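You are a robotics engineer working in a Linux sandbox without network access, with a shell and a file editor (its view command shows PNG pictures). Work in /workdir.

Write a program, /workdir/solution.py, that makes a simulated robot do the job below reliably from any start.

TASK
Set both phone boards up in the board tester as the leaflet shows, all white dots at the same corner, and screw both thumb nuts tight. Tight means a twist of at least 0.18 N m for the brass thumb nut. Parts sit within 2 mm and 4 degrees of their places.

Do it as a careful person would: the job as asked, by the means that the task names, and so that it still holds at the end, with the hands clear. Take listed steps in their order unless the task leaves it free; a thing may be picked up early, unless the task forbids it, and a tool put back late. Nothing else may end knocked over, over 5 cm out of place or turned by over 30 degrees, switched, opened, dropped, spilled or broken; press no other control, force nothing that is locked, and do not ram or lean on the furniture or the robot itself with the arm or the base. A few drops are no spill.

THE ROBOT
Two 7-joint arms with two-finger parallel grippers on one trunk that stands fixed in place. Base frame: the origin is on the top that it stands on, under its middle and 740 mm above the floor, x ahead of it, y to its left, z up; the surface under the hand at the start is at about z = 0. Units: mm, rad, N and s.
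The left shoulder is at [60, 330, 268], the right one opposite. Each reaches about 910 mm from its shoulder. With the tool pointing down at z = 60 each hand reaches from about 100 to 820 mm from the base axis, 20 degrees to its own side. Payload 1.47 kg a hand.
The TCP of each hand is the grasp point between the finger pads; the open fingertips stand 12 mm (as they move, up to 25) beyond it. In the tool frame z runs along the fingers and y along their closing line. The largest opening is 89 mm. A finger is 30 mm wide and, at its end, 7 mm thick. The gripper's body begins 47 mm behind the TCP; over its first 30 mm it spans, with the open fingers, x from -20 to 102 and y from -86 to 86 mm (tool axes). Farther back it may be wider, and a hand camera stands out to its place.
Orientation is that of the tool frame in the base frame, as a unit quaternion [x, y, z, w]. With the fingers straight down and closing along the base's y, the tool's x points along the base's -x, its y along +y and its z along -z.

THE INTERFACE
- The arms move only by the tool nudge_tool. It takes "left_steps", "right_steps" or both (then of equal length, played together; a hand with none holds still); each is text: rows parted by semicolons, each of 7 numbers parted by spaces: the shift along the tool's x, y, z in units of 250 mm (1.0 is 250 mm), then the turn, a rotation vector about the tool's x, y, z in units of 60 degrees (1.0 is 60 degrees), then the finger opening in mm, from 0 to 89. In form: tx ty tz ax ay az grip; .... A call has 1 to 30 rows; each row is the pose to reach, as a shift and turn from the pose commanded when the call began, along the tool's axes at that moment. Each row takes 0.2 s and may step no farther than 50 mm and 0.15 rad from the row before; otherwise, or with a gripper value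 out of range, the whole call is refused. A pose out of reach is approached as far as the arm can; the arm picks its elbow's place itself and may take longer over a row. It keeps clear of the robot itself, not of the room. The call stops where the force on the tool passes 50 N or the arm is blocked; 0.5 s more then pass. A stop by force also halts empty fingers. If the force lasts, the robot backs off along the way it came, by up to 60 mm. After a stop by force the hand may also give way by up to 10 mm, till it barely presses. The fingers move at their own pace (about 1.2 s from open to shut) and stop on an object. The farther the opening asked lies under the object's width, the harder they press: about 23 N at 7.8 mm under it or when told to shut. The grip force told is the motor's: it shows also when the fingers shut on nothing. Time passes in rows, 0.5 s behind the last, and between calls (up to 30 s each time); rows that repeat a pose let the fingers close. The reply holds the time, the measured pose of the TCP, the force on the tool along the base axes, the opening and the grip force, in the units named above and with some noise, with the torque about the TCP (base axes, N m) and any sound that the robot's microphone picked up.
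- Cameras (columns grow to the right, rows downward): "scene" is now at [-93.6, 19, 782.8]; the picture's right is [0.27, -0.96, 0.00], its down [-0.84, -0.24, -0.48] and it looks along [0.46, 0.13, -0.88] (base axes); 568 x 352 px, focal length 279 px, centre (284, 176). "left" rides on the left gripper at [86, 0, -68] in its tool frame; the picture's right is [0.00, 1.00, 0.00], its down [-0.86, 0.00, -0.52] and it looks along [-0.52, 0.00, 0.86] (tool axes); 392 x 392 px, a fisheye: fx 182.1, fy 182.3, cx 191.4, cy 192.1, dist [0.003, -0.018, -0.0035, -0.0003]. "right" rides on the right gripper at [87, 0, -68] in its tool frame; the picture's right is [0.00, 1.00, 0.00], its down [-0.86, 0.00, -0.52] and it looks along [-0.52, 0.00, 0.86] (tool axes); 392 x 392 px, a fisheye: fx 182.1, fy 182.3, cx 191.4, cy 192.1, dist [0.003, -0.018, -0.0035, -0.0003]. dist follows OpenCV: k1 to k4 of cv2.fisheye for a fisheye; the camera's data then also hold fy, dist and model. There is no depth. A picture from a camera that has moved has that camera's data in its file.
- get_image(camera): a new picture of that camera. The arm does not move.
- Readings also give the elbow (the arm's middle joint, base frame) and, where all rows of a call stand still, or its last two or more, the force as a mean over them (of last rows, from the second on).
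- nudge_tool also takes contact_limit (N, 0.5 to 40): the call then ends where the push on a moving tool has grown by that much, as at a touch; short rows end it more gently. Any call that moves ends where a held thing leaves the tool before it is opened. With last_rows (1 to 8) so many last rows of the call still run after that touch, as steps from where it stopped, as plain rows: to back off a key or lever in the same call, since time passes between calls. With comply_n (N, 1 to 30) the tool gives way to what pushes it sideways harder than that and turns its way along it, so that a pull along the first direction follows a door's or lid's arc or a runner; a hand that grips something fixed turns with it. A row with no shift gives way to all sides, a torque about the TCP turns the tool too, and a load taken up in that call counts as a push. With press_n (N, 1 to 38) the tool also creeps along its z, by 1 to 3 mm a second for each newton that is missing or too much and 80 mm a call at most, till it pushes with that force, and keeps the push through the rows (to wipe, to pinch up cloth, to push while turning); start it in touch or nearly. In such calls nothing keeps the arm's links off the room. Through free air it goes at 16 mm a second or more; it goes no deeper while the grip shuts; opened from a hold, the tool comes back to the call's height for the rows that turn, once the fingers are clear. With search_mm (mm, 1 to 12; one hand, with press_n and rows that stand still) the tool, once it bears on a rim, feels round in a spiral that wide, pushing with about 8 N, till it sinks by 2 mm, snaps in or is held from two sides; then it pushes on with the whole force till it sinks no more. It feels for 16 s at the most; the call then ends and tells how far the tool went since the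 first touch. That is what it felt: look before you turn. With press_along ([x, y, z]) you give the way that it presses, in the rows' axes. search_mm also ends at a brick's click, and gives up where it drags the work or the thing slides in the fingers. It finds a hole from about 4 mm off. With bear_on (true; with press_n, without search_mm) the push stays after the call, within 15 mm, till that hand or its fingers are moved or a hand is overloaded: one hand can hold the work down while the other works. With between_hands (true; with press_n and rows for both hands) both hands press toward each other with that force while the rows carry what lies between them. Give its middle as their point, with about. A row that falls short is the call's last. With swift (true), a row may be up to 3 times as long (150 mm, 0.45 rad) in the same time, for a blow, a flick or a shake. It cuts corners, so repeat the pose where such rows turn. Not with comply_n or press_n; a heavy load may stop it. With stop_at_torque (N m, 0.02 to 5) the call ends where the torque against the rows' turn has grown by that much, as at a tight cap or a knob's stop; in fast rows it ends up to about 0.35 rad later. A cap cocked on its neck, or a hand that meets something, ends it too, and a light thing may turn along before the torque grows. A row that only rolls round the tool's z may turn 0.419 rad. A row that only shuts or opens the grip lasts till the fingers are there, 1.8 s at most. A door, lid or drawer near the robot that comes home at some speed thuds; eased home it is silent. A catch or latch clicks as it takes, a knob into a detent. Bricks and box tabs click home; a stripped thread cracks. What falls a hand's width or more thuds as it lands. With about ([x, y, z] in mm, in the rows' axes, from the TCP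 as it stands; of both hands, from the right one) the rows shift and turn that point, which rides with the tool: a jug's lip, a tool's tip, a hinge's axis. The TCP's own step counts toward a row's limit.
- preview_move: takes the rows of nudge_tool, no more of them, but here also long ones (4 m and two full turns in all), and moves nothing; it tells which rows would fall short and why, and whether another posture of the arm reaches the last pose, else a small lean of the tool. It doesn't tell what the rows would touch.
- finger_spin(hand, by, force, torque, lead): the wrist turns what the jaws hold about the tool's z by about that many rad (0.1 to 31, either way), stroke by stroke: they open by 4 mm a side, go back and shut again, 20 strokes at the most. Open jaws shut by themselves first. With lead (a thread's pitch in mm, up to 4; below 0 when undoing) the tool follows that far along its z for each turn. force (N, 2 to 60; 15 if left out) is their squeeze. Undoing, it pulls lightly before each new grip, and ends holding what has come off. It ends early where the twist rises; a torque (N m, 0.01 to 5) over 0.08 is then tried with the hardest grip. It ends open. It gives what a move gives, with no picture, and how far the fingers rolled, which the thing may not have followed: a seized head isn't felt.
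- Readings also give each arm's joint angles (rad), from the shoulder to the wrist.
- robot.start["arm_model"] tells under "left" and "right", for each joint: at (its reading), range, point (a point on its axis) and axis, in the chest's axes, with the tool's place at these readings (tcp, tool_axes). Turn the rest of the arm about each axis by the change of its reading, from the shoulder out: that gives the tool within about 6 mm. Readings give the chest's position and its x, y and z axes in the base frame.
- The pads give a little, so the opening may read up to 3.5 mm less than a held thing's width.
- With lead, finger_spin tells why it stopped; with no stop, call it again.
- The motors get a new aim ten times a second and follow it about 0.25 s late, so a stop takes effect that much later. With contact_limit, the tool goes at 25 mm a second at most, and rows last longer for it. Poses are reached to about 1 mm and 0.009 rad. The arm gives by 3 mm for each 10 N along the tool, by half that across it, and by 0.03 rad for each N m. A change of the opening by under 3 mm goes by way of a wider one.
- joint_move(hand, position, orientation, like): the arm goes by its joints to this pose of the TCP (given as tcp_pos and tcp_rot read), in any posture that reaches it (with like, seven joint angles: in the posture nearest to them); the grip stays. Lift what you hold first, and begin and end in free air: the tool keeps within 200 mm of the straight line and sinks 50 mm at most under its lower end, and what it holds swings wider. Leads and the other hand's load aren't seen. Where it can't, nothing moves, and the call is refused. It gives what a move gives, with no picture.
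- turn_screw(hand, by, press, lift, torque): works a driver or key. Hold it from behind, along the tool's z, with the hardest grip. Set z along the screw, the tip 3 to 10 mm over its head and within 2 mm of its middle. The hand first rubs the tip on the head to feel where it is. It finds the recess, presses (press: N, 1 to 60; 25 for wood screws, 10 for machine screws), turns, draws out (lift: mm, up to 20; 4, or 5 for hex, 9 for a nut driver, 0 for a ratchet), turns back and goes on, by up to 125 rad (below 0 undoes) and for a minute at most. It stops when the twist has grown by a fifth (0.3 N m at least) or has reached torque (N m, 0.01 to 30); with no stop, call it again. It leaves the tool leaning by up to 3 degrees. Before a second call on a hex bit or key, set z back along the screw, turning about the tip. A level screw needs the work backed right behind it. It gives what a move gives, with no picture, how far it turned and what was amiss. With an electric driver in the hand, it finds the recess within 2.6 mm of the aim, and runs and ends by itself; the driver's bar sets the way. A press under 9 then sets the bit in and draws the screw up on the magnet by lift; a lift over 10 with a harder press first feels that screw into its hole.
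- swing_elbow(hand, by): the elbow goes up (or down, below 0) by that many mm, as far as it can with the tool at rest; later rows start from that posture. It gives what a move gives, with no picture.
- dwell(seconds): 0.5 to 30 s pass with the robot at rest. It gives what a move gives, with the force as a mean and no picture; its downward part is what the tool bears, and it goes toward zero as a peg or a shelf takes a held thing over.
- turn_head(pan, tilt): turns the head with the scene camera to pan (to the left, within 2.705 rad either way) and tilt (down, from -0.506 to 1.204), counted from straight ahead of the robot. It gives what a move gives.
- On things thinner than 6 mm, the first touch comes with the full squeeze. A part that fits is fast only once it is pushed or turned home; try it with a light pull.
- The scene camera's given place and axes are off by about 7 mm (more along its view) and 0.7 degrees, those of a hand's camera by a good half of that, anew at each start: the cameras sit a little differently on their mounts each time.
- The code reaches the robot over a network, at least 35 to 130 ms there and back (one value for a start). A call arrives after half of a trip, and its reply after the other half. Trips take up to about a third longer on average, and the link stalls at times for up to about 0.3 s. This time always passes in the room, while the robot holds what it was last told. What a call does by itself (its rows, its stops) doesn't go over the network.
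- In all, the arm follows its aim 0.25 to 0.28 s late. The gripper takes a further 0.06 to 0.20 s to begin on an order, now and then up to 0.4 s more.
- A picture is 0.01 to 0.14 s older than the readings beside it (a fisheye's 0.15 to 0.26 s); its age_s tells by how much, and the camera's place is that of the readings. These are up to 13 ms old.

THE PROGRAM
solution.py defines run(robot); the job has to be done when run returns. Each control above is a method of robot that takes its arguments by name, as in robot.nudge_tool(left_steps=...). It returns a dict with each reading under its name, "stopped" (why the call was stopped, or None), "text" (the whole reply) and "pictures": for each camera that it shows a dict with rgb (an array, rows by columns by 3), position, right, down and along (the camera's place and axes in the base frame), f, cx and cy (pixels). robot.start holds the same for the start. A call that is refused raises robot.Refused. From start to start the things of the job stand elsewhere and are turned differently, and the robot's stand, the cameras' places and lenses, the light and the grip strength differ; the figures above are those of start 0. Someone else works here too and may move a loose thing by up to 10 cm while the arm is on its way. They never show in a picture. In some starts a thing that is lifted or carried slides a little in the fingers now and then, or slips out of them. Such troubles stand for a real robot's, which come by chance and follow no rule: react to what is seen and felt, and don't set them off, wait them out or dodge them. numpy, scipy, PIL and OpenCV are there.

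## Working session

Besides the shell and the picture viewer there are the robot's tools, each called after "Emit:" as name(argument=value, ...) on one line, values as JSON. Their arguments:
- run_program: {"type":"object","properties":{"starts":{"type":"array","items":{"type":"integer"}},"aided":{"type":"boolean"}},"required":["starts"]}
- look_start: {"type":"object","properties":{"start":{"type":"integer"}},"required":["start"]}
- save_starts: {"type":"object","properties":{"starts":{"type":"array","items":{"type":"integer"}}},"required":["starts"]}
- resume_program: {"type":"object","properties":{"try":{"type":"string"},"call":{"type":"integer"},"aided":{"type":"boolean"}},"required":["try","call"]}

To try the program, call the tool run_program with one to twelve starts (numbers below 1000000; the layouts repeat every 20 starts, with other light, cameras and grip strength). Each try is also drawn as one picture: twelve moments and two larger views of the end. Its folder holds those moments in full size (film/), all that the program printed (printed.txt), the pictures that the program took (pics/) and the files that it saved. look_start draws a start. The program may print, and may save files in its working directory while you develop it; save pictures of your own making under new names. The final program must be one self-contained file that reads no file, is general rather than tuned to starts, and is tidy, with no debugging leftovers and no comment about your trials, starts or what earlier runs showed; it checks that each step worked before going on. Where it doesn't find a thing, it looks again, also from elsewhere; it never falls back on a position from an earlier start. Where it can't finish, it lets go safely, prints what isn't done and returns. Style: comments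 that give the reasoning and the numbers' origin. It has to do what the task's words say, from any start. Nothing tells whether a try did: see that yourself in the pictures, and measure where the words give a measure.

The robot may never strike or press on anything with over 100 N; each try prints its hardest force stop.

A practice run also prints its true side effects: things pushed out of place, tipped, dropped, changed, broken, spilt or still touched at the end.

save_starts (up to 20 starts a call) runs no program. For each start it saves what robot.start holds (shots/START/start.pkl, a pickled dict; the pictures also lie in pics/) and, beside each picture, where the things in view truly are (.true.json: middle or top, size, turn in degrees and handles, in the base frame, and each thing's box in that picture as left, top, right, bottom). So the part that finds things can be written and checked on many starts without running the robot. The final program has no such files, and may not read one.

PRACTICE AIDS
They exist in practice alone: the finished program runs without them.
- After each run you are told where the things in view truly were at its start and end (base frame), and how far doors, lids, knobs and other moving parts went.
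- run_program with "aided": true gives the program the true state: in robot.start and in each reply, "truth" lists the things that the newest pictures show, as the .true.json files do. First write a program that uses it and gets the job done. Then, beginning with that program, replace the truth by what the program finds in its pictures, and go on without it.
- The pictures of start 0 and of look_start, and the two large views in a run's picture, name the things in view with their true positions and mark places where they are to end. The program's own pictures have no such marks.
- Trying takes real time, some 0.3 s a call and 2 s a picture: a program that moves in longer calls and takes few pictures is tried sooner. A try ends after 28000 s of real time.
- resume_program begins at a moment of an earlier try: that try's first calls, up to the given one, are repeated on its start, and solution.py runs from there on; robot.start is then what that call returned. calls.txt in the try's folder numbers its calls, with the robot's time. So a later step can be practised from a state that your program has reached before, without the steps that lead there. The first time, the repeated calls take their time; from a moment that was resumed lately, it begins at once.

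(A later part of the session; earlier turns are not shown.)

```bash
cd /workdir; sed -n 1,520p src/d_job.py
```

```text
# ---------------------------------------------------------------------------- grips

LEVELS = (0.0, 9.0, 17.0)       # the mat, a wooden rest, and a riser on that
RAISED = 14.0                   # what lies higher is on a riser or on the tester
DEPTH = 6.0                     # the fingertips go so far under a part; a riser leaves them 8
PLAY = 10.0                     # the fingers open so much wider than what they are to take
UPRIGHT = rad(25)               # a nut that is let go leaning less than this falls upright
# A leaning hand clears the table up to these leans; a positive lean raises the camera.
TAKING_LEANS = rad((-20, -10, 0, 15, 30))
SETTING_LEANS = (rad(-20), rad(62))


def grip_pose(tips, yaw, lean, width):
    """The tool's pose with its fingertips at this point."""
    return tool_pose(tips, yaw, (0, lean, 0)) @ pose((0, 0, -fingertip(width)))


def grips(shape, face):
    """For each way to hold a part that lies with this face up: its cost, the tool's pose in
    the face's frame, and whether the next step can be done with it.

    A board goes into its pocket held in the middle, where the walls leave a gap. A part that
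    is to be passed to the other hand is held near an end. The other grips are for a part that
    leans, or lies close beside something, or so near an arm's foot that the wrist is cramped."""
    def grip(yaw, x, lean, width):
        tips = (x, 0, 15 * np.sin(lean) - DEPTH)    # a leaning finger's lower corner counts
        return level((0, 0, 0), yaw) @ grip_pose(tips, 0, lean, width)

    for yaw in (0, np.pi):
        for x in (0, -19, 19) if shape.is_board else (0, -22, -44, 22, 44):
            for lean in rad((0, 15, 30, 45)):
                if face is shape:
                    serves = x == lean == 0 if shape.is_board else x <= 0
                else:
                    serves = x != 0 and lean == 0
                yield abs(x) / 8 + 11 * lean, grip(yaw, x, lean, shape.width), serves
        for x in (0, -8, 8) if shape.is_board else ():
            for lean in rad((0, 15, 30)):
                yield 2 + abs(x) / 8 + lean, grip(yaw + np.pi / 2, x, lean, shape.length), False


def nut_grips(where):
    """(cost, tool pose) for each way to take a nut. The fingertips go 4 mm past its head's
    middle, or 7 if it is upright, which leaves it room to slide on its way to the post.

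    A nut that has tipped over is held across the way it leans, so that leaning the hand
    rights it. Its cost is the tilt that will be left once it is set down. It may be held off
    the fingers' middle, which keeps them off whatever it leans against."""
    def across(yaw, lean, aside=0, depth=4):
        axes = tool_pose((0, 0, 0), yaw, (0, lean, 0))
        tips = apply(where, HEAD_MIDDLE * UP) + apply(axes, (aside, 0, depth))
        tips[2] = max(tips[2], 15 * abs(np.sin(lean)))      # a finger's corner is on the mat
        return grip_pose(tips, yaw, lean, NUT.width)

    tilt, heading = tilt_of(where), np.arctan2(where[1, 2], where[0, 2])
    if tilt < UPRIGHT:
        return [(0, across(yaw, 0, depth=7)) for yaw in rad(np.arange(0, 360, 20))]
    options = []
    for sign, yaw in ((1, heading), (-1, heading + np.pi)):
        for lean in TAKING_LEANS:
            needed = sign * tilt + lean
            left = abs(needed - np.clip(needed, *SETTING_LEANS))
            options += [(8 * left + 2 * abs(lean) + abs(needed) + abs(aside) / 5,
                         across(yaw, lean, aside)) for aside in (0, -9, 9)]
    return options


def stood_up(nut):
    """The upright pose with the nut's head at the same place."""
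    return level(apply(nut, HEAD_MIDDLE * UP) - HEAD_MIDDLE * UP, 0)


def viewpoint(arm, tool, where, shape):
    """The hovering pose, turned like this tool pose, that has the camera over the thing:
    from there its outline is a clean silhouette and the fingers hide little of it."""
    camera = apply(inv(where), (tool @ arm.mount)[:3, 3])[:2]
    limit = np.minimum(shape.outline.max(0), (50, 15))
    shift = where[:3, :2] @ (np.clip(camera, -limit, limit) - camera)
    return at_height(shifted(tool, shift), max(HOVER, tool[2, 3] + 25))


def hull(shape, where, margin=0.0):
    outline = shape.outline * (1 + margin / norm(shape.outline, axis=1, keepdims=True))
    return apply(where, [(x, y, z) for x, y in outline for z in (0, shape.top)])


def lowest(shape, where):
    return hull(shape, where)[:, 2].min()


def span(shape, held):
    """The width that a thing with this pose in the tool frame has between the fingers."""
    return np.ptp(hull(shape, held)[:, 1])


def grounded(views, shape, where):
    """Blur makes a height taken from apparent size err by a millimetre or so. A thing that
    lies flat within 2 mm of a level is taken to lie on it. Returns that pose, or None."""
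    for z in LEVELS:
        if abs(where[2, 3] - z) < 2 and tilt_of(where) < 0.03:
            return fit_edges(views, shape, level((*where[:2, 3], z), yaw_of(where)), FLAT).where
    return None


def between_pads(shape, held):
    """A thing's pose in the tool frame once the pads have squared and centred it."""
    held = held.copy()
    if shape is not NUT:
        across = held[:3, np.argmax(np.abs(held[1, :2]))]
        square = turn_between(across, np.array([0, np.sign(across[1]), 0]))
        held[:3, :3] = pose(turn=square)[:3, :3] @ held[:3, :3]
    return shifted(held, (0, -apply(held, shape.top / 2 * UP)[1], 0))


class Load:
    """What a hand holds. The camera shows a held thing up to 3 mm from where it is, so its
    pose is taken from before the grasp, and the pictures only tell how far it has slid."""

    def __init__(self, shape, held):
        self.shape = shape
        self.held = between_pads(shape, held)   # its pose in the tool frame
        self.seen = self.held                   # the same as the last picture showed it
        self.width = span(shape, self.held)

    def note(self, view):
        """Take note of how it looks when it has just been taken."""
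        starts = [view.tool @ shifted(self.held, (x, 0, 0)) for x in (0, -2, 2)]
        fit = best_fit([view], self.shape, starts, JUST_TAKEN)
        if fit.good and close(view.tool @ self.held, fit.where, 5, 0.1):
            self.seen = inv(view.tool) @ fit.where

    def follow(self, view):
        """Follow a slide between the pads; returns the fit."""
        starts = [shifted(view.tool @ self.seen, -z * UP) for z in (0, 2, 4, 6)]
        fit = best_fit([view], self.shape, starts, IN_HAND)
        if fit.good:
            seen = inv(view.tool) @ fit.where
            self.held = between_pads(self.shape, seen @ inv(self.seen) @ self.held)
            self.seen = seen
        return fit


def fingertips(tool, width):
    """Points under the two open fingers, which are 13 mm thick from 8 mm over their ends."""
    return apply(tool, [(x, side * ((width + PLAY) / 2 + y), fingertip(width) - back)
                        for side in (1, -1) for x in (-15, 0, 15)
                        for y, back in ((0, 0), (3.5, 0), (7, 0), (13, 8))])


def clutter(view, tips, floor):
    """The share of these points that would come down on something higher than the floor on
    which the thing lies. Only the mat and the rests' wood have known heights."""
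    pixels = view.project(np.c_[tips[:, :2], np.full(len(tips), max(floor, LEVELS[1] / 2))])
    mat, wood = (likeness(view.colours(pixels), name) > 0.4 for name in ("mat", "wood"))
    free = mat | (wood & (np.maximum(tips[:, 2], floor + 4) > LEVELS[1]))
    return np.mean(~free & view.shows(pixels))


def bite(shape, where, tool):
    """How far both fingers get past a part's edges before one meets what the part lies on."""
    width = span(shape, inv(tool) @ where)
    sunk = max(lowest(shape, where) - fingertips(tool, width)[:, 2].min(), 0)
    x, y, z = apply(inv(shifted(tool, sunk * UP)) @ where, shape.edges[:, :3]).T
    sides = [(np.abs(x) < 15) & (side * y > width / 2 - 4) for side in (1, -1)]
    return min((fingertip(width) - z[side]).max(initial=0) for side in sides)


def meeting(arm):
    """Where a hand holds a part out to the other: level, the camera on top, over the middle
    of the bench and so high that a plate hanging from it passes over the posts."""
    return tool_pose((330, 0, 190), -arm.sign * np.pi / 2, (0, np.pi / 2, 0))


# ---------------------------------------------------------------------------- the job

BENCH = (70, 660, -380, 590)    # x and y limits of what the hands can work on
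REACH = 700.0                   # from the shoulder, with the fingers down
SUPPORT = {LOCATING: BASE, SIGNAL: LOCATING, PIN: BASE, LOGIC: PIN, PRESSURE: BASE, NUT: BASE}
SETBACKS = 30                   # so many failed attempts in all, and the job is given up
BOUTS = 7                       # a nut needs 40 to 45 rad, and a bout of turning gives 15 to 18
SPIN_TWIST = 1.3                # strokes of 2.6 rad from here keep the wrist in mid-range


class Job:
    def __init__(self, robot):
        self.robot = robot
        self.arms = [Arm(robot, "left"), Arm(robot, "right")]
        self.arm = None         # the one at work; the other is parked
        self.overviews = [arm.view(robot.start["pictures"][arm.side]) for arm in self.arms]
        self.leaflet = None
        self.tester = None      # its pose when it was last seen
        self.tester_lost = False
        self.close_ups = []     # the views of what is being handled
        self.last_seen = {}     # for each thing's name, where to look first
        self.homes = {}         # for each shape, where it can be put back
        self.load = None
        self.failed = []        # where the fingertips were when a grasp came to nothing
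        self.shaken = False     # whether something may have knocked the topmost board askew
        self.stacked = 0        # how many parts of the stack have been seen in place
        self.started = set()    # the posts (by their x) that have a nut on them
        # The turning that is left, as (post, torque). A nut that is tightened alone levers the
        # pressure plate's other end up by 8 mm, so the first is only run halfway down till
        # the second holds that end. Since each loads the other, the second is tried again.
        self.turns = [(-POST_X, None), (POST_X, TIGHT), (-POST_X, TIGHT), (POST_X, ENOUGH)]

    # ------------------------------------------------------------------------ the arms

    def other(self, arm):
        return self.arms[arm is self.arms[0]]

    def choose(self, options, arms=None, opening=OPEN):
        """Of options(arm), a list of (cost, tool poses), the cheapest that an arm can do. The
        left arm comes first; the right one serves for what lies beyond its reach."""
        if self.arm:
            self.arm.lift_elbow()
        for arm in arms or self.arms:
            ranked = []
            for cost, poses in options(arm):
                room = min(arm.clearance(item, opening) for item in poses)
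                if room < 6 or any(norm(item[:2, 3] - arm.shoulder) > REACH
                                   or apply(item, BODY)[:, 2].min() < 5 for item in poses):
                    continue
                # A wrist near the end of its range drags the elbow down into a cramped posture.
                twist = max(abs(arm.twist(item)) for item in poses)
                turn = abs(arm.twist(poses[0]) - arm.twist(arm.tool))
                cost += max(30 - room, 0) / 4 + 3 * max(twist - 1.9, 0) + turn / 4
                cost += 20 * sum(close(item, bar, 15, 0.4) for item in poses for bar in arm.barred)
                ranked.append((cost, poses))
            if ranked:
                self.other(arm).park()
                self.arm = arm
            for _, poses in sorted(ranked, key=lambda item: item[0]):
                if all(arm.route(item) for item in poses):
                    return poses
        raise Setback("no hand can get there")

    def look_at(self, shape, where, z=HOVER, turn=None, leans=(0, 20, 40), arms=None):
        """A view of a thing from above, with the wrist turned as near to turn as may be."""
        def options(arm):
            for twist in np.arange(-2.4, 2.5, 0.3):
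                wanted = arm.twist(arm.tool) if turn is None else turn * arm.sign
                for lean in rad(leans):
                    tool = tool_pose(where[:3, 3], arm.bearing(where) + twist, (0, lean, 0))
                    yield (3 * abs(twist - wanted) + 6 * lean,
                           [at_height(viewpoint(arm, tool, where, shape), z)])

        if self.arm and self.arm.wound:
            self.arm.park()
        station, = self.choose(options, arms)
        self.arm.travel(station)
        return self.arm.look()

    # ------------------------------------------------------------------------ finding

    def locate_leaflet(self):
        """Till the leaflet is found, a hand can only look about from higher than its top."""
        left = self.arms[0]
        for place in (None, (320, 280), (320, 20), (400, 150)):
            if place:
                left.rise(LEAFLET_TOP + 55)
                left.move(line(left.tool, tool_pose((*place, left.tool[2, 3]), np.pi)))
                self.overviews.append(left.look())
            score, where = max(map(find_leaflet, self.overviews), key=lambda item: item[0])
            if score > 0.3:
                self.leaflet = where
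                for arm in self.arms:
                    arm.leaflet = where
                return
        raise Unfinished("the leaflet was not found, so the hands cannot keep clear of it")

    def allowed(self, places):
        """On the bench, and not where the leaflet's drawings or an arm's foot would show."""
        x, y, _ = np.moveaxis(apply(inv(self.leaflet), places), -1, 0)
        feet = np.min([norm(places[..., :2] - arm.shoulder, axis=-1) for arm in self.arms], axis=0)
        return (~((x > -5) & (np.abs(y) < LEAFLET_HALF + 15 + x)) & (feet > 85)
                & (places[..., 0] > BENCH[0]) & (places[..., 0] < BENCH[1])
                & (places[..., 1] > BENCH[2]) & (places[..., 1] < BENCH[3]))

    def spot(self, view, shape, area, z):
        """Scored sightings in a view, leaving out a nut that is on its post already."""
        if shape is NUT:
            for post in self.started:
                view.hide(hull(NUT, self.tester @ pose((post, 0, NUT.seat)), 6))
        return [item for item in spot(view, shape, area, z, self.allowed) if item[0] > 0.25]

    def survey(self, turn):
        """New overviews of the bench, from four places high over it."""
        self.overviews = []
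        for place in ((250, -130), (440, -80), (430, 280), (230, 130)):
            try:
                self.overviews.append(self.look_at(NUT, level((*place, 0), 0), 260, turn,
                                                   leans=(20, 40), arms=[self.arm or self.arms[0]]))
            except Setback:
                continue

    def sightings(self, shape):
        """Places where a thing may lie, likeliest first. When those are used up, the bench
        is surveyed again, and then once more with the hand turned."""
        if shape.name in self.last_seen:
            yield self.last_seen[shape.name]
        faces = [shape]
        for turn in (None, -0.8, 0.8):
            if turn:
                self.survey(turn)
                faces = [shape, UNDERSIDE[shape]] if shape.is_board else faces
            found = [item for view in self.overviews for face in faces
                     for item in self.spot(view, face, BENCH, 20 if face is shape else 5)]
            tried = []
            for _, where in sorted(found, key=lambda item: -item[0]):
                if len(tried) <= len(faces) and all(apart(where, other) > 50 for other in tried):
                    tried.append(where)
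                    yield where

    def examine(self, view, shape, near):
        """Measure a thing that is expected near a pose but may have been moved by 100 mm.
        It lies on the mat, on its rest or on the tester. Returns its pose, or None."""
        x, y, z = near[:3, 3]
        for height in (0,) if shape is BASE else sorted((0, 17, 35), key=lambda h: abs(h - z)):
            found = self.spot(view, shape, (x - 140, x + 140, y - 140, y + 140), height + shape.top)
            for _, rough in sorted(found, key=lambda item: apart(item[1], near)):
                if shape is NUT:
                    return rough
                fit = measure([view], shape, rough)
                if believable(view, shape, fit):
                    where = grounded([view], shape, fit.where)
                    return fit.where if where is None else where
        return None

    def find_tester(self):
        """Returns a view of the tester from high over it, and its pose as that has it."""
        for where in self.sightings(BASE):
            try:
                view = self.look_at(BASE, where, 200, 1.8, (10, 25), self.arm and [self.arm])
            except Setback:
                continue
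            where = self.examine(view, BASE, where)
            if where is not None:
                self.tester = self.last_seen[BASE.name] = at_height(where, 0)
                self.tester_lost = False
                return view, where
        raise Missing("the tester was not found")

    def calibrate(self):
        """Find the camera's true place on the hand from views of the tester from all round."""
        first, where = self.find_tester()
        views = [first] + [self.look_at(BASE, self.tester, HOVER, turn, (10, 25), [self.arm])
                           for turn in (1.8, 0, -1.8)]
        shift, where = camera_shift(views, BASE, where)
        for view in views:
            view.correct(shift)
        fit = fit_edges(views, BASE, where, FLAT, (5, 3, 2, 1.5, 1.5), calibrate=True)
        if fit.quality < 0.84:      # right fits score over 0.9, wrong ones under 0.8
            raise Setback("the views of the tester do not agree")
        self.arm.correction = shift @ fit.correction
        self.arm.calibrated = True
        self.tester = self.last_seen[BASE.name] = fit.where

    def measure_stack(self, view, shape):
        """The tester's pose, taken from what this shape is to rest on or be guided by. Also
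        tells whether the tester stood where the view was aimed."""
        expected = self.tester
        fit = fit_edges([view], BASE, expected, UNMOVED)
        if not fit.good or fit.quality < 0.75:
            where = self.examine(view, BASE, expected)
            if where is None:
                self.tester_lost = True
                raise Setback("the tester is not where it was seen")
            fit = fit_edges([view], BASE, where, ANY_HEIGHT)
        self.tester = self.last_seen[BASE.name] = at_height(fit.where, 0)
        if not close(self.tester, expected, 15, 0.15):
            return self.tester, False
        support = SUPPORT[shape]
        if support is not BASE:
            fit = fit_edges([view], support, fit.where @ pose(support.seat * UP), FLAT)
        if not fit.good:
            raise Setback(f"the {support.name} could not be measured")
        return fit.where @ pose(-support.seat * UP), True

    def inspect(self, shape):
        """Look at the tester from above. Returns the view and the tester's pose."""
        def options(arm):
            for yaw in (0, np.pi):
                touch = self.tester @ grip_pose(shape.seat * UP, yaw, 0, 0)
                yield 0, [viewpoint(arm, touch, self.tester, BASE), touch]

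        for _ in range(3):
            self.arm.travel(self.choose(options, [self.arm])[0])
            view = self.arm.look()
            stack, steady = self.measure_stack(view, shape)
            if steady:
                return view, stack
        raise Setback("the tester does not keep its place")

    # ------------------------------------------------------------------------ handling

    def doubt(self, view, shape, where, tool):
        """A cost for fingers that would come down near where they failed, or on something, or
        not far enough: their rounded ends ride over an edge that is under 2 mm high. On a riser
        or the tester, neither the colours nor the thing's own height tell what is in the way."""
        tips, floor = fingertips(tool, span(shape, inv(tool) @ where)), lowest(shape, where)
        failures = sum(max(1 - norm(tips[:, None] - item, axis=2).min(1).max() / 15, 0)
                       for item in self.failed)
        if floor > RAISED:
            return 20 * failures
        shallow = 0 if shape is NUT else max(2.3 - bite(shape, where, tool), 0)
        return 20 * failures + 30 * clutter(view, tips, floor) + 12 * shallow

    def slide_clear(self, shape, where):
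        """Drag a thing out from beside whatever leaves the fingers no room, to where most
        bare ground lies round it. The fingertips stand 6 mm inside its long sides."""
        arm, view, corners = self.arm, self.close_ups[0], hull(shape, where)
        floor, middle, top = corners[:, 2].min(), corners.mean(0), corners[:, 2].max()
        lying, half = level((*middle[:2], floor), yaw_of(where)), shape.outline.max(0)
        grid = np.array([(x, y) for x in np.linspace(-1, 1, 13) for y in np.linspace(-1, 1, 9)])
        opening = max(shape.width - 26, 4)

        def blocked(step, margins):
            """How much is in the way of the thing with such margins, once it is moved."""
            points = grid * (half + margins) + step
            points = points[(np.abs(points) > half + 3).any(1)]
            points = apply(lying, np.c_[points, np.zeros(len(points))])
            unsure = ~self.allowed(points) + 0.3 * ~view.shows(view.project(points))
            return len(points) * clutter(view, points, floor) + unsure.sum()

        def options(_):
            # A board lags the fingertips by about 10 mm, and the fingers need 20 beside it.
            # A wooden rest is so light that it may come along, so there the way is kept short.
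            lengths = (30, 60, 100) if floor < LEVELS[1] / 2 else (30,)
            for step in np.vstack([disc(0, 0, length) for length in lengths]):
                cost = (sum(blocked(step * share, 2) for share in (0.25, 0.5, 0.75, 1))
                        + blocked(step * (1 - 10 / norm(step)), (8, 24)) + norm(step) / 25)
                for yaw in (0, np.pi):
                    tool = lying @ grip_pose((top - floor) * UP, yaw, 0, opening)
                    yield cost, [tool, shifted(tool, lying[:3, :2] @ step)]

        start, end = self.choose(options, [arm])
        arm.grip(opening)
        arm.travel(at_height(start, max(HOVER - 10, start[2, 3] + 20)))
        arm.approach(start, 9, fall=3)
        if arm.feel(shifted(start, (middle[2] - top - 3) * UP)):
            arm.drag(end, stride=3.0, force=3)

    def take(self, shape, where, tool, slack):
        """Grasp and lift a thing; the fingers may be stopped up to slack short of this pose.
        One that has dropped and has twice been missed is slid to another place instead; from
        a raised place only a board is, and as a last resort."""
        arm = self.arm
        elsewhere = [tips for tips in self.failed
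                     if norm((tips.mean(0) - where[:3, 3])[:2]) > shape.length / 2 + 5]
        patience = 2 if lowest(shape, where) < RAISED else 4 if shape.is_board else np.inf
        if len(self.failed) - len(elsewhere) >= patience:
            self.failed = elsewhere
            self.slide_clear(shape, where)
            raise Setback(f"the {shape.name} had to be slid clear")
        width = span(shape, inv(tool) @ where)
        arm.grip(width + PLAY)
        arm.approach(tool, 15)
        self.failed.append(fingertips(tool, width))
        # The fingertips reach farther as they close, and would then press on the ground and
        # drag it along. So they feel for it that much deeper first, and keep just 0.7 mm of
        # it (2 N), to be sure of a board's thin edge.
        deeper = shifted(tool, (fingertip(arm.opening) - fingertip(width)) * UP)
        short = max(arm.tool[2, 3] - deeper[2, 3] - 0.7, 0) if arm.feel(deeper) else 0
        if short > slack:
            raise Setback(f"the fingers met something on the way to the {shape.name}")
        arm.settle(shifted(tool, short * UP), 0.8)
        arm.grip(width - 8)
        if not arm.holds(width):
            raise Setback(f"the fingers did not close on the {shape.name}")
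        self.failed.pop()
        self.load = Load(shape, inv(arm.tool) @ where)
        self.load.note(arm.look())
        for view in self.overviews:
            view.hide(hull(shape, where, 12))
        arm.rise()
        self.check_hold()

    def check_hold(self):
        if not self.arm.holds(self.load.width):
            raise Setback(f"the {self.load.shape.name} slipped out of the fingers")

    def let_go(self):
        self.last_seen[self.load.shape.name] = self.arm.tool @ self.load.held
        self.arm.grip(self.load.width + PLAY)
        self.load = None
        self.arm.rise(max(HOVER, self.arm.tool[2, 3] + 20))
        self.arm.grip(OPEN)

    def aim(self, place):
        """Carry the held thing to the tester and measure both. The tester is seen just as the
        thing was before the grasp, so the camera's errors mostly cancel. Returns the tool
        pose that sets the thing at this place."""
        arm, load, shape = self.arm, self.load, self.load.shape
        for _ in range(3):
            target = self.tester @ place @ inv(load.held)
            arm.travel(viewpoint(arm, target, self.tester, SUPPORT[shape]))
            view = arm.look()
            self.check_hold()
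            fit = load.follow(view)
            if not fit.good:
                raise Setback(f"the {shape.name} is not in the hand as it should be")
            view.hide(hull(shape, fit.where))
            stack, steady = self.measure_stack(view, shape)
            if steady:
                target = stack @ place @ inv(load.held)
                arm.move(line(arm.tool, at_height(target, arm.tool[2, 3])))
                return target
        raise Setback("the tester does not keep its place")

    def free_spots(self, size):
        """(cost, place) for a few patches of bare mat, of about this radius, near the hand."""
        bare = False
        for view in self.overviews + self.close_ups:
            places, image, seen = view.plan(BENCH, 0, 4.0)
            bare = bare | (seen & (likeness(image, "mat") > 0.3))
        bare = cv2.medianBlur((bare & self.allowed(places)).astype(np.uint8), 3)
        room = cv2.distanceTransform(np.pad(bare, 1), cv2.DIST_L2, 3)[1:-1, 1:-1] * 4.0

        def within(point, distance):
```

```bash
cd /workdir; sed -n 520,1002p src/d_job.py
```

```text
        def within(point, distance):
            return np.maximum(distance - norm(places[..., :2] - point, axis=2), 0)

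        # The hand reaches about 130 mm sideways at the height of the posts and the leaflet,
        # and its wrist is cramped within 280 mm of the trunk or of a shoulder.
        cramped = [within(point, 280) for point in ((0, 0), *(arm.shoulder for arm in self.arms))]
        cost = (np.maximum(size + 35 - room, 0) + norm(places - self.arm.tool[:3, 3], axis=2) / 25
                + (within(self.tester[:2, 3], 200) + sum(cramped)
                   + np.maximum(apply(inv(self.leaflet), places)[..., 0] + 130, 0)) / 3)
        cost[(room < size + 5) | (within(self.arm.shoulder, REACH - 60) == 0)] = np.inf
        cost += 20 * (within(self.arms[0].shoulder, REACH - 60) == 0)   # it does most of the work
        for _ in range(3):
            cell = np.unravel_index(np.argmin(cost), cost.shape)
            if np.isfinite(cost[cell]):
                yield cost[cell], places[cell]
            cost[norm(places - places[cell], axis=2) < 80] = np.inf

    def put_back(self):
        """Set the load down where it came from or, failing that, on the bare mat and as nearly
        upright as the hand can lean."""
        arm, load, held = self.arm, self.load, self.load.held
        needed = np.arctan2(held[0, 2], -held[2, 2])
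        options = []
        if load.shape in self.homes:
            options += [(-100, [self.homes[load.shape] @ level((0, 0, 0), yaw) @ inv(held)])
                        for yaw in (0, np.pi)]
        for cost, place in self.free_spots(load.shape.length / 2):
            for lean in np.clip(needed, *SETTING_LEANS) * np.array([1, 0.75, 0.5, 0]):
                for yaw in rad(np.arange(0, 360, 20)):
                    tool = tool_pose((0, 0, 0), yaw, (0, lean, 0))
                    corners = hull(load.shape, tool @ held)
                    foot = min(apply(tool, finger_corners(load.width, 1))[:, 2].min(),
                               corners[:, 2].min())
                    options.append((cost / 4 + 15 * abs(needed - lean),
                                    [shifted(tool, place - (*corners.mean(0)[:2], foot))]))
        tool, = self.choose(lambda _: options, [arm])
        arm.travel(at_height(tool, max(HOVER, tool[2, 3])))
        arm.approach(tool, 12, fall=3)
        self.check_hold()
        arm.feel(shifted(tool, -4 * UP))
        self.let_go()

    def hand_over(self, shape):
        """Turn a part that lay upside down over: the other hand takes it from its other side,
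        with 8 mm between its fingers and those that hold it."""
        giver, taker, load = self.arm, self.other(self.arm), self.load
        giver.rise(meeting(giver)[2, 3])
        giver.travel(meeting(giver))
        self.check_hold()
        part = giver.tool @ load.held @ pose(load.shape.top * UP) @ FLIP
        x, _, z = apply(inv(giver.tool), part[:3, 3])
        tool = giver.tool @ pose((38 * np.sign(x), 0, z - DEPTH + fingertip(load.width))) @ FLIP
        try:
            taker.grip(load.width + PLAY)
            taker.travel(tool @ pose(-80 * UP))
            taker.move(line(taker.tool, tool @ pose(-20 * UP), stride=15))
            if not taker.feel(tool):
                taker.settle(tool, 1)
                taker.grip(load.width - 8)
            if not taker.holds(load.width):
                raise Setback(f"the other hand did not get hold of the {shape.name}")
            self.arm, self.load = taker, Load(shape, inv(taker.tool) @ part)
        finally:
            empty = self.other(self.arm)
            empty.grip(load.width + PLAY)
            empty.play(line(empty.tool, empty.tool @ pose(-80 * UP), stride=15))
            empty.grip(OPEN)
            empty.park()
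            self.arm.travel(tool_pose(self.arm.tool[:3, 3], yaw_and_lean(self.arm.tool)[0]))

    def recover(self):
        """Empty the hand and bring it up, whatever went wrong. What has dropped is looked for
        under the hand."""
        arm, load = self.arm, self.load
        if load and not arm.holds(load.width):
            self.last_seen[load.shape.name] = level((*arm.tool[:2, 3], 0), yaw_of(arm.tool))
            self.load, self.shaken = None, True
        if self.load:
            arm.rise()
            self.put_back()
        elif arm:
            arm.grip(arm.gap + 12)
            arm.rise()
            arm.grip(OPEN)

    # ------------------------------------------------------------------------ the stack

    def close_in(self, shape):
        """Find a part and hover over it. Returns the face that is up, its pose, the grip to
        take it with, and whether that serves for the next step. Each view may favour another
        grip, so with each look the hand is less ready to move on."""
        def is_at(arm, station):
            ease = max(looks / 2, 1)
            return close(arm.tool, station, 25 * ease, 0.25 * ease)

        def options(arm):
            for cost, grip, serves in grips(shape, face):
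                take, put = where @ grip, self.tester @ pose(shape.seat * UP) @ grip
                poses = [take, viewpoint(arm, take, where, face)]
                cost += 10 * sum(close(poses[1], item, 60, 0.6) for item in blind)
                if view:
                    cost += self.doubt(view, face, where, take)
                    cost -= 12 * (looks - 1) * is_at(arm, poses[1])
                yield cost + 15, poses
                if serves and face is shape:
                    yield cost, poses + [put, viewpoint(arm, put, self.tester, SUPPORT[shape])]
                elif serves:
                    yield cost, poses + [meeting(arm)]

        blind = []      # where the hand was when it did not show: glare may hide it from one side
        for where in self.sightings(shape):
            face, view, looks = shape, None, 0
            try:
                for _ in range(7):
                    take, station, *onward = self.choose(
                        options, view and [self.arm, self.other(self.arm)])
                    if not self.arm.calibrated:
                        self.calibrate()
                        view = None
                    elif view and is_at(self.arm, station):
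                        grip = inv(where) @ take
                        return face, self.second_look(view, face, where, take), grip, bool(onward)
                    else:
                        self.arm.travel(station)
                        view, looks = self.arm.look(), looks + 1
                        face, where = self.examine_part(view, shape, where)
            except Setback:
                blind.append(self.arm.tool)
        raise Missing(f"the {shape.name} was not found within reach")

    def examine_part(self, view, shape, near):
        for face in (shape, UNDERSIDE[shape]):
            where = self.examine(view, face, near)
            if where is not None:
                self.close_ups = [view]
                self.last_seen[shape.name] = where
                return face, where
        raise Setback(f"the {shape.name} is not where it was seen")

    def second_look(self, view, face, where, tool):
        """One view may be 5 mm and 15 degrees out for a part that lies on no known level, and
        a whole level for the signal board's faint underside."""
        if face is not UNDERSIDE[SIGNAL] and grounded([view], face, where) is not None:
            return where
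        self.arm.move(line(self.arm.tool, at_height(tool, self.arm.tool[2, 3])))
        views = [view, self.arm.look()]
        fit = measure(views, face, where)
        if not believable(view, face, fit):
            return where
        flat = grounded(views, face, fit.where)
        return fit.where if flat is None else flat

    def put_board(self, shape):
        """The fingertips land on the plate, or on the pocket's 3 mm walls, with the board
        just over the pocket; let go there, it slips in between the walls."""
        arm = self.arm
        target = self.aim(pose(shape.seat * UP))
        landing = at_height(target, max(target[2, 3], shape.seat + fingertip(shape.width)))
        arm.approach(landing, 6.5)
        arm.feel(shifted(landing, -1 * UP))
        if arm.tool[2, 3] > landing[2, 3] + 5:
            raise Setback(f"the {shape.name} met something over its pocket")
        arm.settle(at_height(target, arm.tool[2, 3]), 0.5)
        self.let_go()

    def put_plate(self, shape):
        """The holes catch the posts' pointed ends within 1 mm. That is about as well as the
        arm can be aimed, so a plate that lands on the ends (17 mm and more over its seat) is
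        pressed on, or else felt home. The fingertips land before it does, and it slides down
        the rest of the way."""
        arm = self.arm
        target = self.aim(pose(shape.seat * UP))
        arm.approach(target, POST_TOP + 2 - shape.seat)
        for search in (None, 0, 3, 4, 0):
            on_ends = (arm.tool @ self.load.held)[2, 3] > THREAD_TOP
            if search is not None:
                arm.press(search if on_ends else 0)
            arm.feel(at_height(arm.tool, target[2, 3] - 3))
            self.check_hold()
            if arm.tool[2, 3] < target[2, 3] + DEPTH + 5:
                return self.let_go()
        raise Setback(f"the {shape.name} does not go onto the posts")

    def sits(self, shape):
        """Tell whether a part lies in its place; coax a board that lies just beside it."""
        for _ in range(4):
            view, stack = self.inspect(shape)
            seat = stack @ pose(shape.seat * UP)
            fit = fit_edges([view], shape, seat, FLAT if shape.is_board else ANY_HEIGHT)
            near = (believable(view, shape, fit) and abs(fit.where[2, 3] - seat[2, 3]) < 5
                    and close(at_height(fit.where, seat[2, 3]), seat, 2, rad(2.5)))
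            if not shape.is_board:      # the posts leave a plate no other place so near
                return near and dot_contrast(view, shape, fit.where) > 0.08
            where = fit.where if near else self.examine(view, shape, seat)
            if where is None or apart(where, seat) > 25 or abs(yaw_of(inv(seat) @ where)) > rad(20):
                return False
            if self.press_home(shape, where, seat):
                return True
        return False

    def press_home(self, shape, where, seat):
        """Touch a board with the shut fingertips and tell whether it lies in its pocket; on a
        wall it stands 2.5 mm higher. From there it is dragged on, 4 mm farther than needed,
        since up to 3.5 are lost in the give of arm and pads, and the far wall stops it."""
        arm = self.arm
        turn = np.pi * (where[:3, 0] @ arm.tool[:3, 0] < 0)
        start, end = (grip_pose((*item[:2, 3], shape.seat + CHIP_TOP), yaw_of(item) + turn, 0, 0)
                      for item in (where, seat))
        arm.grip(4)
        arm.move(line(arm.tool, at_height(start, arm.tool[2, 3])))
        arm.approach(start, 9, fall=3)
        touched = arm.feel(shifted(start, -3 * UP))
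        home = touched and abs(arm.tool[2, 3] - start[2, 3]) < 1.3
        if touched and not home:
            way = (end[:3, 3] - start[:3, 3]) / (apart(end, start) + 1e-6)
            arm.drag(shifted(end, 4 * way), stride=0.5, force=3)
            self.square_up(shape, end)
        arm.rise()
        arm.grip(OPEN)
        return home

    def square_up(self, shape, over_seat):
        """A board with one long edge up on a wall hardly slides. The fingers close 1 mm over
        the walls: they push that edge in, and pass over a board that lies in its pocket."""
        arm = self.arm
        tool = at_height(over_seat, shape.seat + WALL + 1 + fingertip(shape.width))
        arm.rise(arm.tool[2, 3] + 9)
        arm.grip(shape.width + PLAY)
        arm.move(line(arm.tool, at_height(tool, arm.tool[2, 3])))
        arm.approach(tool, fall=6)
        if arm.tool[2, 3] < tool[2, 3] + 1.5:
            arm.settle(tool, 0.6)
            arm.grip(shape.width - 6)
            arm.grip(shape.width + PLAY)

    def stack_next(self):
        shape = STACK[self.stacked]
        face, where, grip, serves = self.close_in(shape)
        on_tester = apart(where, self.tester) < 60 and where[2, 3] > BASE_TOP - 5
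        if on_tester and face is shape and close(at_height(where, 0), self.tester, 25, rad(20)):
            if self.sits(shape):
                self.stacked += 1
                return
            face, where, grip, serves = self.close_in(shape)
        # A plate that has dropped, or stands off its seat, may have a board askew under it.
        covers_board = shape in (PIN, PRESSURE)
        shaken, self.shaken = self.shaken, on_tester
        if covers_board and shaken and not on_tester:
            self.stacked -= 1
            return
        # It is no help to put a part back where it can only be taken awkwardly, and a board
        # easily falls off its narrow riser.
        if serves and abs(grip[0, 3]) < 1 and not on_tester and not shape.is_board:
            self.homes.setdefault(shape, where)
        elif shape in self.homes and apart(where, self.homes[shape]) < 20:
            del self.homes[shape]
        self.take(face, where, where @ grip, DEPTH + max(face.top - 3, 2))
        if not serves or (covers_board and on_tester):
            raise Setback(f"the {shape.name} has to be set down and taken anew")
        if face is not shape:
            self.hand_over(shape)
            raise Setback(f"the {shape.name} lay upside down")
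        if shape.is_board:
            self.put_board(shape)
        else:
            self.put_plate(shape)
        if not self.sits(shape):
            raise Setback(f"the {shape.name} is not in its place")
        self.stacked, self.shaken = self.stacked + 1, False

    # ------------------------------------------------------------------------ the nuts

    def measure_nut(self, near):
        """A loose nut's pose, from one view from above and one from the side."""
        near = stood_up(near)
        for _ in range(4):
            above = self.look_at(NUT, near, leans=(0, 20))
            if not self.arm.calibrated:
                self.calibrate()
                continue
            near, before = self.examine(above, NUT, near), near
            if near is None:
                raise Setback("the thumb nut is not where it was seen")
            if apart(near, before) < 20:
                break
        else:
            raise Setback("the thumb nut does not keep its place")
        yaw = yaw_and_lean(above.tool)[0]
        self.arm.travel(*self.choose(lambda arm: [
            (abs(turn), [tool_pose((*near[:2, 3], HOVER - 10), yaw + turn)])
            for turn in np.arange(-3, 3.1, 0.5)], [self.arm]))
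        views = self.close_ups = [above, self.arm.look()]
        where, misfit = fit_nut(views, apply(near, HEAD_MIDDLE * UP))
        # Its silhouette hardly tells which way up a nut stands, but its edges do. Those of a nut
        # on its head score 0.76 and more if it is, and else under 0.6.
        fit = fit_edges(views, NUT_ON_HEAD, shifted(stood_up(where), 3 * UP), ANY_HEIGHT)
        if fit.quality > 0.68:
            return fit.where @ pose(NUT_HEIGHT * UP) @ FLIP
        fit = fit_edges(views, NUT, stood_up(where), ANY_HEIGHT)
        if fit.quality > 0.75:
            flat = grounded(views, NUT, fit.where)
            return fit.where if flat is None else flat
        if misfit > 0.08:
            raise Setback("the two views of the thumb nut do not agree")
        return stood_up(where) if tilt_of(where) < UPRIGHT else where

    def fetch_nut(self):
        """Take a loose nut. Returns False if it had tipped over and has been stood up."""
        for near in self.sightings(NUT):
            try:
                where = self.measure_nut(near)
                tool, = self.choose(lambda arm: [
                    (cost + self.doubt(self.close_ups[0], NUT, where, tool) / 3, [tool])
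                    for cost, tool in nut_grips(where)], [self.arm], NUT.width + 2 * PLAY)
                break
            except Setback:
                continue
        else:
            raise Missing("no loose thumb nut was found within reach")
        upright = tilt_of(where) < UPRIGHT
        self.homes.pop(NUT, None)
        if upright:
            where = self.homes[NUT] = level(where[:3, 3], yaw_of(tool))
        self.last_seen[NUT.name] = where
        self.arm.travel(at_height(tool, HOVER - 10))
        self.take(NUT, where, tool, 6.5 if upright else 3.5)
        if not upright:
            self.put_back()
        return upright

    def over_post(self, post):
        """A nut's place on a post, turned so that a hand that holds it can begin a stroke."""
        def options(arm):
            for twist in np.arange(-2.4, 2.5, 0.3):
                yaw = arm.bearing(seat) + twist
                tool = grip_pose(apply(seat, (HUB_HEIGHT + 2) * UP), yaw, 0, NUT.width)
                yield (3 * abs(twist - SPIN_TWIST),
                       [tool, viewpoint(arm, tool, self.tester, BASE)])

        seat = self.tester @ pose((post, 0, NUT.seat))
        tool, _ = self.choose(options, [self.arm])
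        return level((post, 0, NUT.seat), yaw_of(inv(self.tester) @ tool))

    def put_nut(self, post):
        """A nut that has found the post's end sinks to where the thread begins. Feeling round
        with one that is on already would drag the tester along, so it is first just pressed."""
        arm = self.arm
        target = self.aim(self.over_post(post))
        arm.approach(target, POST_TOP + 2 - NUT.seat)
        for search in (0, 3, 3):
            arm.feel(at_height(arm.tool, target[2, 3]))
            if (arm.tool @ self.load.held)[2, 3] > POST_TOP + 3:
                raise Setback("the thumb nut was stopped over its post")
            arm.press(search)
            self.check_hold()
            if (arm.tool @ self.load.held)[2, 3] < THREAD_TOP + 2.5:
                self.load = None
                self.started.add(post)
                del self.last_seen[NUT.name]
                return
        raise Setback("the thumb nut does not go onto its post")

    def inspect_nut(self, post):
        """Look at a nut on its post from above and, with the hand over it, from the side.
        Returns how far it stands over its seat, and the tool's pose for turning it."""
        arm = self.arm
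        grip = self.over_post(post) @ grip_pose((0, 0, HUB_HEIGHT + 2), 0, 0, NUT.width)
        arm.rise()
        arm.grip(OPEN)
        for _ in range(3):
            arm.travel(viewpoint(arm, self.tester @ grip, self.tester, BASE))
            view = arm.look()
            stack, steady = self.measure_stack(view, NUT)
            if steady:
                break
        else:
            raise Setback("the tester does not keep its place")
        arm.move(line(arm.tool, at_height(stack @ grip, arm.tool[2, 3])))
        seats = [self.tester @ pose((post, 0, NUT.seat + z)) for z in (0, 3, 6)]
        fit = best_fit([view, arm.look()], NUT, seats, ANY_HEIGHT)
        if fit.quality < 0.55 or apart(fit.where, seats[0]) > 4:
            self.started.discard(post)
            raise Setback("the thumb nut is not on its post")
        return fit.where[2, 3] - NUT.seat, self.tester @ grip

    def reach_for_nut(self, tool):
        """Bring the open fingers round a nut that is on its post."""
        arm = self.arm
        arm.grip(NUT.width + 12)
        arm.approach(tool)
        if arm.tool[2, 3] > tool[2, 3] + 3:
            raise Setback("the fingers met something on the way to the thumb nut")
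        arm.settle(tool, 0.8)

    def turn_next(self):
        """The hand sinks a little too fast as it turns, so it is set anew for each bout. The
        camera may give a nut's height 1 mm too small or 2 mm too great."""
        post, torque = self.turns[0]
        if post in self.started:
            height, tool = self.inspect_nut(post)
            self.reach_for_nut(tool)
        elif any(self.fetch_nut() for _ in range(5)):
            height = THREAD_TOP - NUT.seat
            self.put_nut(post)
        else:
            raise Setback("the thumb nut does not stay upright")
        for _ in range(BOUTS):
            halfway = 2 * np.pi * max(height - 3, 0.2) / THREAD_PITCH
            tight = self.arm.spin(31 if torque else min(halfway, 31), torque or TIGHT)
            before, (height, tool) = height, self.inspect_nut(post)
            if (tight and height < 4) if torque else height < 4.6:
                self.turns.pop(0)
                return
            if torque and before - 1.2 < height < 4:
                torque = ENOUGH     # it hardly sinks any more, so the fingers slip on it
            self.reach_for_nut(tool)
            if tight:
                self.arm.spin(-2 * np.pi, TIGHT)
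                raise Setback("the thumb nut jams before it is down")
        raise Setback("the thumb nut does not come tight")

    # ------------------------------------------------------------------------ the whole

    def step(self):
        """Do the next thing that is to be done."""
        if self.leaflet is None:
            self.locate_leaflet()
        elif not any(arm.calibrated for arm in self.arms):
            self.calibrate()
        elif self.arm.wound:
            self.arm.park()
        elif not self.arm.calibrated:   # it has only helped out
            self.arm.park()
            self.arm = self.other(self.arm)
        elif self.tester_lost:
            self.find_tester()
        elif self.stacked < len(STACK):
            self.stack_next()
        else:
            self.turn_next()

    def work(self):
        """A ValueError comes from a fit that had nothing to go on; a new look mends that too."""
        setbacks, trouble = 0, False
        while self.turns:
            try:
                if trouble:
                    self.recover()
                trouble = False
                self.step()
            except (Setback, Missing, ValueError, self.robot.Refused) as reason:
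                setbacks += SETBACKS / 3 if isinstance(reason, Missing) else 1
                trouble = True
                if setbacks >= SETBACKS:
                    raise Unfinished(f"too many attempts failed, the last as {reason}") from reason
                print(f"Trying again: {reason}")

    def stand_clear(self):
        """Leave the hand empty and high over the work."""
        try:
            self.recover()
        except (Setback, self.robot.Refused):
            # What cannot be taken back to its place is set down right under the hand.
            self.arm.feel(at_height(self.arm.tool, 0))
            self.arm.grip(self.arm.gap + 12)
        if self.arm:
            self.arm.play(line(self.arm.tool, at_height(self.arm.tool, 220), stride=20))

    def left_to_do(self):
        parts = [f"the {shape.name} is not in place" for shape in STACK[self.stacked:]]
        loose = len({post for post, _ in self.turns})
        return "; ".join([*parts, f"{loose} of the thumb nuts may not be tight"])


def run(robot):
    job = Job(robot)
    try:
        job.work()
        print("Both boards are set up in the tester and both thumb nuts are tight.")
    except Unfinished as reason:
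        print(f"Not finished, as {reason}. Not done: {job.left_to_do()}.")
    finally:
        job.stand_clear()
```

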